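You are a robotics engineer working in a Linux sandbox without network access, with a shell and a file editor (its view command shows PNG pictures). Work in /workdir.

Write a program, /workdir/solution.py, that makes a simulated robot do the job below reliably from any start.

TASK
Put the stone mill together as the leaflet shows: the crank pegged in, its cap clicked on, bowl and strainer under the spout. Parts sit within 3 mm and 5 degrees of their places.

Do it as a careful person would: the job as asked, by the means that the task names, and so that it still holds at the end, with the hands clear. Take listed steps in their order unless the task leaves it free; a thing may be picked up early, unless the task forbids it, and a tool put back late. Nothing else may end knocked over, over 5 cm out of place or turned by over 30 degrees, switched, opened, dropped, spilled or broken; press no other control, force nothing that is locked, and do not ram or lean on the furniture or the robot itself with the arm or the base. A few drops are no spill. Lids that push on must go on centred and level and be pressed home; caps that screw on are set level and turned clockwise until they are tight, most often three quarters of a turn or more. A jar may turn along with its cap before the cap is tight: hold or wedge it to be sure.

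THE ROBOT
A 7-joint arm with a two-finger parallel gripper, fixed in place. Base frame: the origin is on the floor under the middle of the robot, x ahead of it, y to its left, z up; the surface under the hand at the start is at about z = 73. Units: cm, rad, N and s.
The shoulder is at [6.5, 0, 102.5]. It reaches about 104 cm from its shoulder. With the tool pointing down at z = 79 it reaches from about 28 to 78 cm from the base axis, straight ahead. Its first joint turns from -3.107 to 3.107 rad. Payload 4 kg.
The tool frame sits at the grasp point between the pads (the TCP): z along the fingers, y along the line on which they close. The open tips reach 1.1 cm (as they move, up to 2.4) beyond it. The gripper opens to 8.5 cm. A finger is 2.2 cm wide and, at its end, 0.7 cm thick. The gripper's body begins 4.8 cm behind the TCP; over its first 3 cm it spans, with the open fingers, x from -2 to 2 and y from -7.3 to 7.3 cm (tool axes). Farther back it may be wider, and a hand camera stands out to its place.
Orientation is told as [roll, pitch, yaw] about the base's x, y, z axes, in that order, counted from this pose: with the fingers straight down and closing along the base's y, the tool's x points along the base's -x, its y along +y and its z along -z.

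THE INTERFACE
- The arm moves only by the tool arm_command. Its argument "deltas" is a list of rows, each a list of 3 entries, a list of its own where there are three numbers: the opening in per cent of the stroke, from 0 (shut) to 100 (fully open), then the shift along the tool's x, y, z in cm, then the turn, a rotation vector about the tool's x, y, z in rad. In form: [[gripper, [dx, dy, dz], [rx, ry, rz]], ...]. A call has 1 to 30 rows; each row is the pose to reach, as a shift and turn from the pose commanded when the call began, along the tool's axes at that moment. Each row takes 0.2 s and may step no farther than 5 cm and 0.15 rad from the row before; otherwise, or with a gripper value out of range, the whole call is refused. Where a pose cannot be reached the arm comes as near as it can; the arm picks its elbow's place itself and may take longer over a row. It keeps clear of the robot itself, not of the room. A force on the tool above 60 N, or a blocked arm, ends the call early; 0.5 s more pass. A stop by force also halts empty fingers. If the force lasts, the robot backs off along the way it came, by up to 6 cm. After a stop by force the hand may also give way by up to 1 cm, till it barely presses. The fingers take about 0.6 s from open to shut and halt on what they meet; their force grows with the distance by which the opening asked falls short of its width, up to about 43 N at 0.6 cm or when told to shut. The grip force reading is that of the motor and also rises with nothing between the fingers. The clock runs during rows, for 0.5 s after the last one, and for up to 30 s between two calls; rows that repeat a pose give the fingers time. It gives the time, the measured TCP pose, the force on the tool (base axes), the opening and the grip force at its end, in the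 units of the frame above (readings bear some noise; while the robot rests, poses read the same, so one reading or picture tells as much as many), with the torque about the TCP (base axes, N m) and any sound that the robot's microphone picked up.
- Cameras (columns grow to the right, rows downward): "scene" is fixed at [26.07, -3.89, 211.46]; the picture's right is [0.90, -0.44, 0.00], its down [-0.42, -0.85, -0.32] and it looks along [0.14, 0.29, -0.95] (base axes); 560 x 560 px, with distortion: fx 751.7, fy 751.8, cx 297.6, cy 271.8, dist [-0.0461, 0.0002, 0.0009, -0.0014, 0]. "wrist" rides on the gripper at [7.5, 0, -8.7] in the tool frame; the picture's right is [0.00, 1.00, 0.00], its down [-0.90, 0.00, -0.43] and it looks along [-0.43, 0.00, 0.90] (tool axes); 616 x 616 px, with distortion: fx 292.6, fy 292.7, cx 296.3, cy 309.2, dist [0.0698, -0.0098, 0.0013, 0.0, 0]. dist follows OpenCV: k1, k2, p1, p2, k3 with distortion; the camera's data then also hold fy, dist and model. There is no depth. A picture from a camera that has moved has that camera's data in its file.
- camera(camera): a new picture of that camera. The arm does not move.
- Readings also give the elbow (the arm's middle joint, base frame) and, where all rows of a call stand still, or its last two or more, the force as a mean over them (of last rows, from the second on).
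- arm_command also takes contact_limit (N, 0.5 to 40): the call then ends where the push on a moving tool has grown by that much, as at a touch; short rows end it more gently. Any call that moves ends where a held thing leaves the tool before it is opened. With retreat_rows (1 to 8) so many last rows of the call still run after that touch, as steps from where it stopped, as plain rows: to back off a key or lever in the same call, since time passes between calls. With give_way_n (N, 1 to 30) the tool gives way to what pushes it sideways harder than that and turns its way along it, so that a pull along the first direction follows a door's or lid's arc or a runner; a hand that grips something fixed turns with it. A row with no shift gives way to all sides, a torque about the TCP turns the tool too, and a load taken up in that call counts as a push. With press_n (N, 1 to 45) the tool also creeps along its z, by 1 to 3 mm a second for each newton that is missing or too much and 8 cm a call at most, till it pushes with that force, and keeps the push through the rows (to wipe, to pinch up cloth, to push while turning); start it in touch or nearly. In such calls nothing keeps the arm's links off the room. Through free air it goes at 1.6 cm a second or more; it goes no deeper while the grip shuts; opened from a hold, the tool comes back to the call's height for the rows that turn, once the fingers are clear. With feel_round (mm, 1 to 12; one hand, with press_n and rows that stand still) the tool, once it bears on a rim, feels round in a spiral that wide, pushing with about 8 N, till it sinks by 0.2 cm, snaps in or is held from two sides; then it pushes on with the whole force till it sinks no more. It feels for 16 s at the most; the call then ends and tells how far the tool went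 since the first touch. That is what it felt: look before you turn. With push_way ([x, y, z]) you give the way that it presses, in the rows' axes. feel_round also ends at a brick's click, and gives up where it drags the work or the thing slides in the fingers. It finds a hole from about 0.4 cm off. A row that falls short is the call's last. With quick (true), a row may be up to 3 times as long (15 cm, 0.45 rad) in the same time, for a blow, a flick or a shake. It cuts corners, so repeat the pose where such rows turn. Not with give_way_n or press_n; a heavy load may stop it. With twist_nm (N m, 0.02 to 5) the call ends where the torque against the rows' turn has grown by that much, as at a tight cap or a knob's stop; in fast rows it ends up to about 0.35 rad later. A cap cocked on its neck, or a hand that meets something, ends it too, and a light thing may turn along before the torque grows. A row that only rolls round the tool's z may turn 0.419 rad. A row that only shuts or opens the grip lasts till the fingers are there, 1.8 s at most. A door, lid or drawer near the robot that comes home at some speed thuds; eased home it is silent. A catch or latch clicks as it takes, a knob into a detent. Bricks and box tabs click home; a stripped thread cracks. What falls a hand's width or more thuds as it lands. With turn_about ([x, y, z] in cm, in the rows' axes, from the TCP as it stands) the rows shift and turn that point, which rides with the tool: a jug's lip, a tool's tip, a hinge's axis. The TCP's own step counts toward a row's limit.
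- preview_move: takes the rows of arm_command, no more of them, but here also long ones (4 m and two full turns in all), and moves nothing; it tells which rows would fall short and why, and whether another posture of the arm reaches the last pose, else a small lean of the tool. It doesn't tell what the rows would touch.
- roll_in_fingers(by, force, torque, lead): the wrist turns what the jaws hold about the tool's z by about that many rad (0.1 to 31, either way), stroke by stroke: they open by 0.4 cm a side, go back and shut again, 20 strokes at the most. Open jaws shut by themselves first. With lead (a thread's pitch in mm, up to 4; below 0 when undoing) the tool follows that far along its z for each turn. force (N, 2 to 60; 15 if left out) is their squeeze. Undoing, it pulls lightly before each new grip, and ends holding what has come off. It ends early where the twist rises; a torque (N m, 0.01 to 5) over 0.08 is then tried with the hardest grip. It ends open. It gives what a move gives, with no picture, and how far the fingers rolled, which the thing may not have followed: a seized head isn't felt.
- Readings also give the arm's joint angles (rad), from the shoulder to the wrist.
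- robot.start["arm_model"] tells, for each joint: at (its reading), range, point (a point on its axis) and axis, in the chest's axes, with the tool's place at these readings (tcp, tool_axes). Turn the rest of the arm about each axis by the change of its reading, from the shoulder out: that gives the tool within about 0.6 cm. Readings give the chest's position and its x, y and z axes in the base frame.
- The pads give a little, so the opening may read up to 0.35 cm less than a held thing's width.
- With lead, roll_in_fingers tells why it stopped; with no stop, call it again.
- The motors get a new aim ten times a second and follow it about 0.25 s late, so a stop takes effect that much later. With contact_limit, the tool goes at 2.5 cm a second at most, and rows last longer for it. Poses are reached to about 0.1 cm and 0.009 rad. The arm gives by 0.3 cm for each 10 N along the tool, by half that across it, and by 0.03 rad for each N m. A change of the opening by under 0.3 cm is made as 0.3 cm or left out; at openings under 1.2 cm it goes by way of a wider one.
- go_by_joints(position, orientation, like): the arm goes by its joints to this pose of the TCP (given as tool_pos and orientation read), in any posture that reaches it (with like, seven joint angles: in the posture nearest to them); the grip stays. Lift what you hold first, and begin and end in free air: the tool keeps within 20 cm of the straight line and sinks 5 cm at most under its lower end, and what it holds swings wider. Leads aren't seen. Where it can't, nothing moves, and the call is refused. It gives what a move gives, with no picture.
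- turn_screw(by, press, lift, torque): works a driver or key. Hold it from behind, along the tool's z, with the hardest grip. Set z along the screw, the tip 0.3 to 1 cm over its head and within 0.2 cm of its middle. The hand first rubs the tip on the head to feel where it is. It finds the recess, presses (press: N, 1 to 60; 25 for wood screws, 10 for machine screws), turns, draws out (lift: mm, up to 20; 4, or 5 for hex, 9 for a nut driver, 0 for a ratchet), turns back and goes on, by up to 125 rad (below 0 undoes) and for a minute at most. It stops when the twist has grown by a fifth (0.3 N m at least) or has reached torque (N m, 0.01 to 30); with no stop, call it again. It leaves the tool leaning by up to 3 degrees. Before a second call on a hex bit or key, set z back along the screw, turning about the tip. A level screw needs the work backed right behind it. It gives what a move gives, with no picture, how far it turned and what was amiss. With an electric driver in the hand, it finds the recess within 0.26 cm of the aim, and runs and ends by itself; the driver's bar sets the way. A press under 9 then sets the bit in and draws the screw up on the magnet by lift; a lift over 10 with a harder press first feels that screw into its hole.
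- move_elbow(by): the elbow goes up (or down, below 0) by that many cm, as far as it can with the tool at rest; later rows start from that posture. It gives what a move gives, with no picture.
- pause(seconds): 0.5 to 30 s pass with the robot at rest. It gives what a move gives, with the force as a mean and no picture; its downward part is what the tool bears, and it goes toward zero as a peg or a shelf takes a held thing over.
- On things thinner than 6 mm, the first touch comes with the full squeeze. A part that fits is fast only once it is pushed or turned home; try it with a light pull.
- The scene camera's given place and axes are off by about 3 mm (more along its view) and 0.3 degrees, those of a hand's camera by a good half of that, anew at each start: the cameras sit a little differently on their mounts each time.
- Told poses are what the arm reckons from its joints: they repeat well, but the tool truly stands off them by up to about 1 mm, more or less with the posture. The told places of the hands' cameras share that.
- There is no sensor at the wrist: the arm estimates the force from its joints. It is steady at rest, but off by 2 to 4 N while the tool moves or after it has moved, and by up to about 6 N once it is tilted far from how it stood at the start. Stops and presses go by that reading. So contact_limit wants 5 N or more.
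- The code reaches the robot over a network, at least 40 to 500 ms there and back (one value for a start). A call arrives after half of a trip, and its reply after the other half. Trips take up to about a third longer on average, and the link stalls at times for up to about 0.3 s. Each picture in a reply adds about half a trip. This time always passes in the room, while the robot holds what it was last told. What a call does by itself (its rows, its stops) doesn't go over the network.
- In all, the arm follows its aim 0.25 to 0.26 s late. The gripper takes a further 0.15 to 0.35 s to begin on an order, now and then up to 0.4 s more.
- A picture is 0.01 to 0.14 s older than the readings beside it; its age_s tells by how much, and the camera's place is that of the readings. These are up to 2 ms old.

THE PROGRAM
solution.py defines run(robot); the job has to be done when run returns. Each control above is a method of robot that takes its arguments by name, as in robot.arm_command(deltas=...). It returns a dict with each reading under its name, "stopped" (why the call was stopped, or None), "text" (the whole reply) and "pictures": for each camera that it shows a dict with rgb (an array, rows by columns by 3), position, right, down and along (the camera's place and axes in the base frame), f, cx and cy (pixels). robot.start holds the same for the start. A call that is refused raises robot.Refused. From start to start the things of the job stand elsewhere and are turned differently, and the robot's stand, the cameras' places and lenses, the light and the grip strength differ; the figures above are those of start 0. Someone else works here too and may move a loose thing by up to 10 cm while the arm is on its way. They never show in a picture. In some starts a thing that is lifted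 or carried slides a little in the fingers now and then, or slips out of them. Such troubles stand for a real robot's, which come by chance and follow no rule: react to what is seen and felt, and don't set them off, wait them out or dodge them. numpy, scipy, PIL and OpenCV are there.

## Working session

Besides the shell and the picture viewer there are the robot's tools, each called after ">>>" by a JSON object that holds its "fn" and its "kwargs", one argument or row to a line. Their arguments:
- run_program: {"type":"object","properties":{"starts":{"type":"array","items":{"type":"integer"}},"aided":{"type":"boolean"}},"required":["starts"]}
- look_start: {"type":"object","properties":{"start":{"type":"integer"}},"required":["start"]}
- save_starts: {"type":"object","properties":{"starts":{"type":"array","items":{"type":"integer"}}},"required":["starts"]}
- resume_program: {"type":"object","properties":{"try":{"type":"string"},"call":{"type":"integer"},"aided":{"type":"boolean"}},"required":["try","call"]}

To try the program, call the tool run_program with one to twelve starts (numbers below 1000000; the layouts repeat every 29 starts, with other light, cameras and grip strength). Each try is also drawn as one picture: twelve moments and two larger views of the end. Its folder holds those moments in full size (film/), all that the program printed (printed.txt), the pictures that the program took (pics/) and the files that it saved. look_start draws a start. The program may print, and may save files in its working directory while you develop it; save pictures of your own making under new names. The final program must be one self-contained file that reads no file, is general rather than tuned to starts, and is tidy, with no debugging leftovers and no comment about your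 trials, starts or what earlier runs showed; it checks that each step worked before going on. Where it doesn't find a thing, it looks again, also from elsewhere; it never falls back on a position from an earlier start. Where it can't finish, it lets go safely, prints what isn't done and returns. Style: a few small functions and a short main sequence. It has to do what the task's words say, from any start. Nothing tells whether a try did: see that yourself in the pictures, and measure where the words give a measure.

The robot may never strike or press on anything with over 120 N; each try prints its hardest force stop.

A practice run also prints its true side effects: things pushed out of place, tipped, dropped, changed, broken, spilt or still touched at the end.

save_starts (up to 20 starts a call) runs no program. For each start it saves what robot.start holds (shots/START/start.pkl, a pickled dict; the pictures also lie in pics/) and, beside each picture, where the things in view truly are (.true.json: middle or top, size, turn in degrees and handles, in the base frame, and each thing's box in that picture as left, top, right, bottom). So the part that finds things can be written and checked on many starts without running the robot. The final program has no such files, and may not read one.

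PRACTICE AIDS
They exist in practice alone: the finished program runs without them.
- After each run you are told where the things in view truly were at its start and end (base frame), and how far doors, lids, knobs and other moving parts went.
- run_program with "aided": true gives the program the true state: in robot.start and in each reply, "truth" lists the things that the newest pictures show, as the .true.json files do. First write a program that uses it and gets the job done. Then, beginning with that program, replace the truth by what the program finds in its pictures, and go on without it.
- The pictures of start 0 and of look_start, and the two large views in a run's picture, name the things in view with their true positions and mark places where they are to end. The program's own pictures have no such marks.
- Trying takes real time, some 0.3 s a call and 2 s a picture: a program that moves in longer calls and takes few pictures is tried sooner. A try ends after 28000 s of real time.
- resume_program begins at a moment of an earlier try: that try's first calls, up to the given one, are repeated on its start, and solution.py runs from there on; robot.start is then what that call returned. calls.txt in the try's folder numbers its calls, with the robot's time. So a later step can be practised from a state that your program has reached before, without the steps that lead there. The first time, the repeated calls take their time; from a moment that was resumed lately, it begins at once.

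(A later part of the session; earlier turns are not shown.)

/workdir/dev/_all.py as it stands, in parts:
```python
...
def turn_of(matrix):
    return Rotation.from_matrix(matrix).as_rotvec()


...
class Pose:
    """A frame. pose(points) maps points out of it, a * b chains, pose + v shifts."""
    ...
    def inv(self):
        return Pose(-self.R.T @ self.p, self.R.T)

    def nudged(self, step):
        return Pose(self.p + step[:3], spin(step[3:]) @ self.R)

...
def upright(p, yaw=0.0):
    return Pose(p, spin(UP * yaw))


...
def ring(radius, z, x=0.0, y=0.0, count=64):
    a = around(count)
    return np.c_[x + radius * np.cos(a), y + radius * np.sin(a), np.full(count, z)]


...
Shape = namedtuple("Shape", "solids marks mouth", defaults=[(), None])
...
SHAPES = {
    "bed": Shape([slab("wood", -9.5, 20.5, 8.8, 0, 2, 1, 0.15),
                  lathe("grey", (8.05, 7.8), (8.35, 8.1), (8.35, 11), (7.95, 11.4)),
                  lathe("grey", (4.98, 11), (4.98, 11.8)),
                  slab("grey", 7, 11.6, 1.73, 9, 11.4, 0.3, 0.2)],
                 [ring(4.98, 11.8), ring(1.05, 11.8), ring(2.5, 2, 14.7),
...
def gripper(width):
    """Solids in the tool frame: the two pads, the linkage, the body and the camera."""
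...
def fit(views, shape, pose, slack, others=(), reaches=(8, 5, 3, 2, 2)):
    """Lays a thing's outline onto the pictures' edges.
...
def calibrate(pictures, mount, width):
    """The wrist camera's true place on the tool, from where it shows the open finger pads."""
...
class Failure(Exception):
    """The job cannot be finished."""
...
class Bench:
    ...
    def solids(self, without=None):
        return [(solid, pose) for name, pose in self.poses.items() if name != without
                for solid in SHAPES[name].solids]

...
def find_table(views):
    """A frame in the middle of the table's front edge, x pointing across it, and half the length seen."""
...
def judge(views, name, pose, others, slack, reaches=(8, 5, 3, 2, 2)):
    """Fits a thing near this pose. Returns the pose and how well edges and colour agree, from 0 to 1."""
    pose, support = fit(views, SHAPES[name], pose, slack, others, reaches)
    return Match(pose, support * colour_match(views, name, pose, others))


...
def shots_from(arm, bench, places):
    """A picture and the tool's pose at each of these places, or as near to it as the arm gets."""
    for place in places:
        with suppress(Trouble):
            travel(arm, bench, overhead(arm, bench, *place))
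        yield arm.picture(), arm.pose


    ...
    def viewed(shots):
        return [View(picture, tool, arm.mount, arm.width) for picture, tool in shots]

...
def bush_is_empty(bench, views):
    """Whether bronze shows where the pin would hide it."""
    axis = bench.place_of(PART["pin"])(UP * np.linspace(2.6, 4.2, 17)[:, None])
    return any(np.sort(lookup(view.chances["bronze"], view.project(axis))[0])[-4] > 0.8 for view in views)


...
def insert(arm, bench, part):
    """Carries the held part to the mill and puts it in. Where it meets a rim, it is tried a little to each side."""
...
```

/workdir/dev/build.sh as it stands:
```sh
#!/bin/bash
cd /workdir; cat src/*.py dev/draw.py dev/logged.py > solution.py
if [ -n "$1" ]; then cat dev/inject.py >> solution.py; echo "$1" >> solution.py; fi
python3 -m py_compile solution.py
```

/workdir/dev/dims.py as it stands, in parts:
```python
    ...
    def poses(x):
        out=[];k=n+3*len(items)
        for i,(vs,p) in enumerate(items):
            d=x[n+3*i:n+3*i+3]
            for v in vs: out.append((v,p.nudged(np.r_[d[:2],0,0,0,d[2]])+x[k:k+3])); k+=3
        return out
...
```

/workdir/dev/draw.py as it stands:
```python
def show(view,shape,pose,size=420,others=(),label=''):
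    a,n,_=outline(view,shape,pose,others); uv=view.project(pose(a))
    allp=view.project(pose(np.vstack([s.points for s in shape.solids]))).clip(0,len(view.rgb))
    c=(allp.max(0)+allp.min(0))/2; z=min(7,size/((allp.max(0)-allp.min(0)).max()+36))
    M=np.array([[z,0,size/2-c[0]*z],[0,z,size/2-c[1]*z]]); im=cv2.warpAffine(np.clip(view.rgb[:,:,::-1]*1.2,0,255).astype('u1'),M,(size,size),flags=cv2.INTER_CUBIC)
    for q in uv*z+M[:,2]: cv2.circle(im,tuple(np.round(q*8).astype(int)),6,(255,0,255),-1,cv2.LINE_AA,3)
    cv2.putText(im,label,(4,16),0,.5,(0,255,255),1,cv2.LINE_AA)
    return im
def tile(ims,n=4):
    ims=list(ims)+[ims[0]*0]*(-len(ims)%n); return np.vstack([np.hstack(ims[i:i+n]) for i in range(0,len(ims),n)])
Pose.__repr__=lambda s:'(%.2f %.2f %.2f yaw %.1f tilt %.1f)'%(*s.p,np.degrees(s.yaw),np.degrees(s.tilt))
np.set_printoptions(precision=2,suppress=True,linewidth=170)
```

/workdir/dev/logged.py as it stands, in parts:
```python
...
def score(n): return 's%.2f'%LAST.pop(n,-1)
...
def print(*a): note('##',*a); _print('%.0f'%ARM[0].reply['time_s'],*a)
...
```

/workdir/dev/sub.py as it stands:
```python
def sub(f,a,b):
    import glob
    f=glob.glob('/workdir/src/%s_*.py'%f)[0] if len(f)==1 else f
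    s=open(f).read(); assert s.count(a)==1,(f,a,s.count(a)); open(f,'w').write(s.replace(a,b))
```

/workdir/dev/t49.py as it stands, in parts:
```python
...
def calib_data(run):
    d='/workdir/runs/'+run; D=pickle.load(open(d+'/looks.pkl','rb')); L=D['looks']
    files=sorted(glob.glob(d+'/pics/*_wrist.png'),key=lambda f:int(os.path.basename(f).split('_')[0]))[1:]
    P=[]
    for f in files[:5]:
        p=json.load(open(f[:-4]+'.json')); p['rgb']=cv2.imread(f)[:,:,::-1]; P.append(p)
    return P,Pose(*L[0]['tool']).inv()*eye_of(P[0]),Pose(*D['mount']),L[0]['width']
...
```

```bash
cd /workdir; cat dev/sub.py; grep -h "in_place pin" runs/03[1-9]*/log.txt runs/04*/log.txt | awk '{print $4}' | sort -n | tr '\n' ' '; echo; grep "in_place pin" runs/03[1-9]*/log.txt runs/04*/log.txt | awk '$5<0.6' | cut -c1-200
```

```text
def sub(f,a,b):
    import glob
    f=glob.glob('/workdir/src/%s_*.py'%f)[0] if len(f)==1 else f
    s=open(f).read(); assert s.count(a)==1,(f,a,s.count(a)); open(f,'w').write(s.replace(a,b))
0.00 0.00 0.00 0.00 0.00 0.00 0.00 0.00 0.00 0.00 0.00 0.00 0.00 0.00 0.00 0.00 0.00 0.00 0.00 0.00 0.00 0.00 0.00 0.00 0.00 0.34 0.36 0.38 0.38 0.39 0.40 0.41 0.41 0.42 0.45 0.46 0.48 0.55 0.62 0.63 0.64 0.65 0.65 0.67 0.67 0.67 0.67 0.68 0.68 0.68 0.68 0.68 0.68 0.69 0.70 0.70 0.70 0.70 0.70 0.71 0.71 0.71 0.71 0.71 0.71 0.72 0.73 0.73 0.73 0.74 0.74 0.74 0.75 0.75 0.75 0.76 0.76 0.76 0.76 0.76 0.76 0.77 0.77 0.77 0.77 0.78 0.78 0.78 0.78 0.79 0.79 0.80 0.80 0.80 0.81 0.81 0.82 0.83 0.83 0.83 0.86 0.86 0.86 0.87 0.87 0.88 0.90 0.94 
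runs/034_start71/log.txt:  132   in_place pin 0.00 misfit [0. 0. 0.] err [16.99 -3.34 12.22] tilt 90 bed s0.80 err [-0.06 -0.06  0.13] tilt 0 yaw 0 | bush s0.71 err [-0.   -0.04  0.12] tilt 0
runs/034_start71/log.txt:  160   in_place pin 0.00 misfit [0. 0. 0.] err [17.03 -3.35 12.18] tilt 90 bed s0.79 err [-0.02 -0.06  0.1 ] tilt 0 yaw 0 | bush s0.71 err [ 0.03 -0.05  0.08] tilt 0
runs/034_start73/log.txt:  115   in_place pin 0.00 misfit [0. 0. 0.] err [23.84 -0.45 10.2 ] tilt 0 bed s0.83 err [0.14 0.17 0.17] tilt 0 yaw -0 | bush s0.76 err [0.14 0.15 0.2 ] tilt 0
runs/034_start78/log.txt:  136   in_place pin 0.00 misfit [0. 0. 0.] err [18.3  -3.83 12.11] tilt 90 bed s0.77 err [0.18 0.05 0.03] tilt 0 yaw 0 | bush s0.68 err [ 0.1  -0.03  0.01] tilt 0
runs/034_start78/log.txt:  162   in_place pin 0.00 misfit [0. 0. 0.] err [18.31 -3.85 12.09] tilt 90 bed s0.71 err [0.17 0.02 0.01] tilt 0 yaw -0 | bush s0.62 err [ 0.11 -0.05 -0.01] tilt 0
runs/037_start78/log.txt:  219   in_place pin 0.00 misfit [0. 0. 0.] err [18.21 -3.85 12.1 ] tilt 90 bed s0.77 err [0.1  0.04 0.01] tilt 0 yaw 0 | bush s0.66 err [ 0.01 -0.06  0.  ] tilt 0
runs/037_start78/log.txt:  247   in_place pin 0.00 misfit [0. 0. 0.] err [18.22 -3.86 12.11] tilt 90 bed s0.77 err [0.09 0.03 0.02] tilt 0 yaw -0 | bush s0.66 err [ 0.02 -0.06  0.01] tilt 0
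runs/038_start79/log.txt:  142   in_place pin 0.00 misfit [0. 0. 0.] err [30.03  1.36 10.05] tilt 0 bed s0.65 err [0.08 0.12 0.05] tilt 0 yaw -0 | bush s0.73 err [0.13 0.16 0.05] tilt 0
runs/041_start112/log.txt:  261   in_place pin 0.00 misfit [0. 0. 0.] err [ 1.09 22.54 10.4 ] tilt 0 bed s0.65 err [ 0.16 -0.02 -0.01] tilt 0 yaw -0 | bush s0.62 err [ 0.1  -0.06 -0.  ] tilt 0
runs/041_start112/log.txt:  434   in_place pin 0.00 misfit [0. 0. 0.] err [ 1.82 22.72 10.39] tilt 0 bed s0.65 err [ 0.14 -0.04 -0.02] tilt 0 yaw -0 | bush s0.71 err [ 0.12 -0.08 -0.01] tilt 0
runs/044_start131/log.txt:  116   in_place pin 0.00 misfit [0. 0. 0.] err [23.67 -0.69  9.96] tilt 0 bed s0.81 err [-0.04 -0.01 -0.04] tilt 0 yaw -0 | bush s0.68 err [-0.03  0.01 -0.04] tilt 0
runs/044_start133/log.txt:  127   in_place pin 0.00 misfit [0. 0. 0.] err [30.98 -2.97 10.07] tilt 0 bed s0.81 err [-0.01 -0.08  0.07] tilt 0 yaw 0 | bush s0.70 err [-0.02 -0.06  0.07] tilt 0
runs/044_start135/log.txt:  233   in_place pin 0.46 misfit [-0.19  0.23  0.  ] err [ 0.63  0.1  -0.11] tilt 90 bed s0.90 err [0.05 0.29 0.58] tilt 0 yaw 0 | bush s0.37 err [-0.    0.21  0.59] tilt 0
runs/044_start135/log.txt:  258   in_place pin 0.48 misfit [-0.29  0.22  0.  ] err [ 0.62  0.1  -0.21] tilt 90 bed s0.79 err [0.04 0.31 0.58] tilt 0 yaw 0 | bush s0.28 err [-0.01  0.22  0.58] tilt 0
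runs/044_start135/log.txt:  360   in_place pin 0.41 misfit [-0.03  0.01  0.  ] err [0.4  0.09 0.06] tilt 90 bed s0.89 err [0.05 0.3  0.59] tilt 0 yaw 0 | bush s0.26 err [0.   0.21 0.59] tilt 0
runs/044_start135/log.txt:  418   in_place pin 0.36 misfit [-0.04  0.01  0.  ] err [0.39 0.12 0.05] tilt 90 bed s0.89 err [0.03 0.3  0.59] tilt 0 yaw 0 | bush s0.41 err [0.   0.22 0.59] tilt 0
runs/044_start135/log.txt:  477   in_place pin 0.34 misfit [-0.21  0.03  0.  ] err [ 0.44  0.1  -0.12] tilt 90 bed s0.89 err [0.05 0.3  0.58] tilt 0 yaw 0 | bush s0.42 err [0.02 0.22 0.59] tilt 0
runs/044_start135/log.txt:  537   in_place pin 0.38 misfit [-0.09  0.    0.  ] err [ 0.39  0.11 -0.03] tilt 90 bed s0.86 err [0.03 0.29 0.56] tilt 0 yaw 0 | bush s0.35 err [-0.01  0.21  0.56] tilt 0
runs/044_start135/log.txt:  596   in_place pin 0.41 misfit [-0.06  0.01  0.  ] err [0.4  0.1  0.05] tilt 90 bed s0.90 err [0.05 0.29 0.61] tilt 0 yaw 0 | bush s0.37 err [0.01 0.21 0.61] tilt 0
runs/044_start135/log.txt:  658   in_place pin 0.39 misfit [-0.14  0.03  0.  ] err [ 0.38  0.07 -0.05] tilt 90 bed s0.87 err [0.06 0.29 0.59] tilt 0 yaw 0 | bush s0.36 err [0.   0.21 0.59] tilt 0
runs/044_start135/log.txt:  719   in_place pin 0.38 misfit [-0.08  0.01  0.  ] err [0.42 0.11 0.01] tilt 90 bed s0.87 err [0.05 0.3  0.58] tilt 0 yaw 0 | bush s0.35 err [0.01 0.22 0.58] tilt 0
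runs/044_start135/log.txt:  784   in_place pin 0.42 misfit [-0.05  0.01  0.  ] err [0.41 0.09 0.05] tilt 90 bed s0.90 err [0.05 0.29 0.59] tilt 0 yaw 0 | bush s0.40 err [0.01 0.2  0.59] tilt 0
runs/044_start135/log.txt:  847   in_place pin 0.40 misfit [-0.06  0.01  0.  ] err [0.42 0.1  0.02] tilt 90 bed s0.90 err [0.05 0.29 0.58] tilt 0 yaw 0 | bush s0.39 err [0.01 0.21 0.58] tilt 0
runs/044_start136/log.txt:  151   in_place pin 0.00 misfit [0. 0. 0.] err [25.33 -2.53 10.5 ] tilt 0 bed s0.76 err [-0.19  0.28  0.49] tilt 0 yaw -0 | bush s0.79 err [-0.17  0.17  0.5 ] tilt 0
runs/044_start136/log.txt:  234   in_place pin 0.45 misfit [-0.2   0.25  0.  ] err [ 0.26  0.88 -0.26] tilt 90 bed s0.89 err [-0.05  0.46  0.43] tilt 0 yaw -0 | bush s0.77 err [-0.01  0.33  0.44] tilt
runs/044_start136/log.txt:  436   in_place pin 0.55 misfit [-0.72  0.08  0.01] err [ 0.84  1.41 -0.49] tilt 73 bed s0.89 err [-0.17  0.28  0.51] tilt 0 yaw 0 | bush s0.43 err [-0.12  0.19  0.53] tilt 
runs/044_start136/log.txt:  620   in_place pin 0.00 misfit [0. 0. 0.] err [0.96 1.97 0.32] tilt 76 bed s0.91 err [-0.17  0.27  0.51] tilt 0 yaw -0 | bush s0.58 err [-0.14  0.18  0.52] tilt 0
runs/044_start136/log.txt:  824   in_place pin 0.00 misfit [0. 0. 0.] err [1.27 2.57 0.44] tilt 78 bed s0.88 err [-0.17  0.28  0.52] tilt 0 yaw 0 | bush s0.62 err [-0.13  0.17  0.54] tilt 0
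runs/044_start136/log.txt:  835   in_place pin 0.00 misfit [0. 0. 0.] err [1.24 2.55 0.41] tilt 78 bed s0.89 err [-0.19  0.28  0.5 ] tilt 0 yaw -0 | bush s0.76 err [-0.16  0.15  0.51] tilt 0
runs/044_start136/log.txt:  857   in_place pin 0.00 misfit [0. 0. 0.] err [1.24 2.55 0.4 ] tilt 78 bed s0.83 err [-0.2   0.29  0.48] tilt 0 yaw 0 | bush s0.68 err [-0.16  0.16  0.5 ] tilt 0
runs/044_start136/log.txt:  883   in_place pin 0.00 misfit [0. 0. 0.] err [1.24 2.56 0.39] tilt 78 bed s0.83 err [-0.2   0.29  0.47] tilt 0 yaw 0 | bush s0.66 err [-0.16  0.17  0.49] tilt 0
runs/044_start136/log.txt:  959   in_place pin 0.00 misfit [0. 0. 0.] err [1.25 2.54 0.45] tilt 78 bed s0.86 err [-0.19  0.26  0.52] tilt 0 yaw -0 | bush s0.69 err [-0.15  0.14  0.55] tilt 0
runs/044_start136/log.txt:  980   in_place pin 0.00 misfit [0. 0. 0.] err [1.25 2.55 0.42] tilt 78 bed s0.84 err [-0.2   0.28  0.5 ] tilt 0 yaw 0 | bush s0.69 err [-0.15  0.16  0.52] tilt 0
runs/044_start136/log.txt: 1008   in_place pin 0.00 misfit [0. 0. 0.] err [1.24 2.56 0.41] tilt 78 bed s0.83 err [-0.2   0.29  0.49] tilt 0 yaw 0 | bush s0.65 err [-0.16  0.17  0.51] tilt 0
runs/044_start136/log.txt: 1059   in_place pin 0.00 misfit [0. 0. 0.] err [1.23 2.55 0.42] tilt 78 bed s0.88 err [-0.19  0.28  0.5 ] tilt 0 yaw 0 | bush s0.77 err [-0.18  0.16  0.52] tilt 0
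runs/044_start136/log.txt: 1080   in_place pin 0.00 misfit [0. 0. 0.] err [1.23 2.56 0.4 ] tilt 78 bed s0.84 err [-0.2   0.3   0.49] tilt 0 yaw 0 | bush s0.83 err [-0.17  0.17  0.5 ] tilt 0
runs/044_start136/log.txt: 1108   in_place pin 0.00 misfit [0. 0. 0.] err [1.23 2.57 0.39] tilt 78 bed s0.84 err [-0.2   0.3   0.48] tilt 0 yaw 0 | bush s0.82 err [-0.17  0.17  0.49] tilt 0
runs/044_start136/log.txt: 1146   in_place pin 0.00 misfit [0. 0. 0.] err [1.24 2.57 0.38] tilt 78 bed s0.84 err [-0.19  0.3   0.47] tilt 0 yaw 0 | bush s0.82 err [-0.17  0.18  0.48] tilt 0
```

```bash
cd /workdir; grep -n "Match\|fit(" src/*.py | grep -v "misfit(" ; cat > /tmp/e1.py <<'EOF'
import sys; sys.path.insert(0,'/workdir/dev')
from sub import sub
sub('e','''ABSENT, FOUND, FAIR, LIKELY, CERTAIN = 0.15, 0.3, 0.45, 0.6, 0.85
SAMPLES = 24

Match = namedtuple("Match", "pose score")
''','''SAMPLES = 24
''')
sub('e','''def best_of(matches):
    return max(matches, key=lambda match: match.score, default=Match(None, 0.0))


def first_or_best(matches, enough):
    """The first match if it is good enough, which spares working out the others."""
    first = next(matches)
    return first if first.score > enough else best_of([first, *matches])


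''','')
sub('c','''           "red": ((0.62, 0.16), (0.95, -0.05), 0.1)}

''','''           "red": ((0.62, 0.16), (0.95, -0.05), 0.1)}

# A pose and how well the pictures agree with it, and the grades of that score.
Match = namedtuple("Match", "pose score")
ABSENT, FOUND, FAIR, LIKELY, CERTAIN = 0.15, 0.3, 0.45, 0.6, 0.85


def best_of(matches):
    return max(matches, key=lambda match: match.score, default=Match(None, 0.0))


def first_or_best(matches, enough):
    """The first match if it is good enough, which spares working out the others."""
    first = next(matches)
    return first if first.score > enough else best_of([first, *matches])

''')
sub('c','''    Returns the pose and the share of the outline that has an edge under it.
''','''    The score is the share of the outline that has an edge under it.
''')
sub('c','            return pose, 0.0\n','            return Match(pose, 0.0)\n')
sub('c','''    return pose.nudged(amounts @ slack), float(np.mean((trust > 0.3) & (abs(offsets - moves @ step) < 1)))''',
'''    return Match(pose.nudged(amounts @ slack), float(np.mean((trust > 0.3) & (abs(offsets - moves @ step) < 1))))''')
sub('c','''    pose, _ = fit(views, Shape(gripper(width)[:2]), Pose(), [0.3, 0.3, 0.4, 0.003, 0.003, 0.003])
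    return pose.inv() * mount
''','''    match = best_of(fit(views, Shape(gripper(width)[:2]), Pose(shift), [0.3, 0.3, 0.4, 0.003, 0.003, 0.003])
                    for shift in product((-0.3, 0, 0.3), repeat=3))
    return Match(match.pose.inv() * mount, match.score)
''')
sub('a','from functools import cached_property, lru_cache\n','from functools import cached_property, lru_cache\nfrom itertools import product\n')
sub('e','fit(shown, SHAPES[name], pose, slack, others)[1] < 0.5','fit(shown, SHAPES[name], pose, slack, others).score < 0.5')
sub('g','return Match(*fit([view], SHAPES[part.name], pose, slack, others))','return fit([view], SHAPES[part.name], pose, slack, others)')
sub('g','''    shots = list(shots_from(arm, bench, places[:3]))
    arm.mount = calibrate([picture for picture, _ in shots], arm.mount, arm.width)
    views = viewed(shots)
    bench.table, bench.half_length = find_table(views)
''','''    shots = list(shots_from(arm, bench, places[:3]))
    arm.mount, score = calibrate([picture for picture, _ in shots], arm.mount, arm.width)
    if score < FAIR:
        raise Failure("the wrist camera does not show the finger pads")
    views = viewed(shots)
    bench.table, bench.half_length = find_table(views)
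''')
sub('g','''    if part.name == "pin" and bush_is_empty(bench, views):
        return Match(place, 0.0)
    if part.name == "stone":
        place = upright(place.p, bench.poses["stone"].yaw)
''','''    if part.name == "stone":
        place = upright(place.p, bench.poses["stone"].yaw)
''')
sub('g','''    return first_or_best((judge(views, part.name, place + shift, bench.solids(without=part.name), slack)
                          for shift in [0 * way, -0.6 * way, *ring(0.2, 0, count=4)]), CERTAIN)
''','''    match = first_or_best((judge(views, part.name, place + shift, bench.solids(without=part.name), slack)
                           for shift in [0 * way, -0.6 * way, *ring(0.2, 0, count=4)]), CERTAIN)
    if part.name == "pin" and (match.score < 0.5 or bush_is_empty(bench, views)):
        return Match(place, 0.0)
    return match
''')
sub('g','''    """Fits a part in its place, which it may fall short of."""''','''    """Fits a part in its place, which it may fall short of. The pin, grey on grey, has to fit better than the rest."""''')
EOF
python3 /tmp/e1.py; grep -n "product" src/*.py; cat > dev/t51.py <<'EOF'
from t50 import *
for run in ('044_start135','044_start136','042_start115','041_start119','042_start123','044_start139'):
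    P,told,m,w=calib_data(run); t=time.process_time(); r=calibrate(P[:3],told,w)
    print(run,'%.1f s'%(time.process_time()-t),r.score,r.pose.p-told.p,np.degrees(turn_of(r.pose.R@told.R.T)),'old',m.p-told.p,np.degrees(turn_of(m.R@told.R.T)))
EOF
cd dev; python3 t51.py; awk 'length>120' ../src/*.py
```

```text
src/c_vision.py:140:def fit(views, shape, pose, slack, others=(), reaches=(8, 5, 3, 2, 2)):
src/c_vision.py:176:    pose, _ = fit(views, Shape(gripper(width)[:2]), Pose(), [0.3, 0.3, 0.4, 0.003, 0.003, 0.003])
src/e_bench.py:145:Match = namedtuple("Match", "pose score")
src/e_bench.py:262:    pose, support = fit(views, SHAPES[name], pose, slack, others, reaches)
src/e_bench.py:263:    return Match(pose, support * colour_match(views, name, pose, others))
src/e_bench.py:267:    return max(matches, key=lambda match: match.score, default=Match(None, 0.0))
src/e_bench.py:292:def refit(bench, views, name, pose, shift):
src/e_bench.py:301:    return Match(pose, score * min(1, 2.5 * max(in_sight(view, name, pose, others) for view in views)))
src/e_bench.py:306:    size, best = np.ptp(corners(name), axis=0), Match(None, 0.0)
src/e_bench.py:308:        best = refit(bench, views, name, bench.poses["block"] * HOMES[name], 0.1)
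src/e_bench.py:310:        best = refit(bench, views, name, bench.poses[name], 0.3)
src/e_bench.py:320:        matches = [refit(bench, shown, name, pose, spacing)
src/e_bench.py:346:        if shown and bench.alarms[name] < 2 and fit(shown, SHAPES[name], pose, slack, others)[1] < 0.5:
src/g_steps.py:154:        return Match(*fit([view], SHAPES[part.name], pose, slack, others))
src/g_steps.py:157:        return Match(edges.pose, edges.score * colour_match([view], part.name, edges.pose, others))
src/g_steps.py:184:        return Match(place, 0.0)
src/g_steps.py:271:        match = first_or_best((refit(bench, views, part.name, plan.pose + shift, 0.5)
src/a_geometry.py:6:from itertools import product
src/c_vision.py:191:                    for shift in product((-0.3, 0, 0.3), repeat=3))
044_start135 2.4 s 0.9779411764705882 [-0.04  0.28  0.45] [ 0.08 -0.02 -0.08] old [ 0.39  0.08 -0.08] [ 0.17 -0.02 -0.14]
044_start136 1.4 s 0.9934640522875817 [-0.3   0.18  0.25] [-0.09  0.   -0.01] old [ 0.02  0.04 -0.19] [ 0.08 -0.01 -0.05]
042_start115 1.4 s 0.9901234567901235 [-0.03 -0.18  0.08] [-0.16  0.03  0.18] old [-0.03 -0.18  0.08] [-0.15  0.03  0.18]
041_start119 1.4 s 0.9762900976290098 [-0.04  0.05 -0.01] [-0.13 -0.02  0.12] old [-0.03  0.04 -0.02] [-0.17 -0.02  0.12]
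042_start123 1.5 s 0.9829605963791267 [-0.32 -0.1   0.41] [-0.02 -0.05 -0.03] old [-0.17  0.02  0.16] [ 0.05  0.01 -0.01]
044_start139 1.5 s 0.9928774928774928 [0.02 0.08 0.12] [-0.04  0.01  0.01] old [0.02 0.08 0.12] [-0.03  0.01  0.01]
```

```bash
cd /workdir; dev/build.sh; echo "LIMIT=1900" >> solution.py
```

```text
(no output)
```

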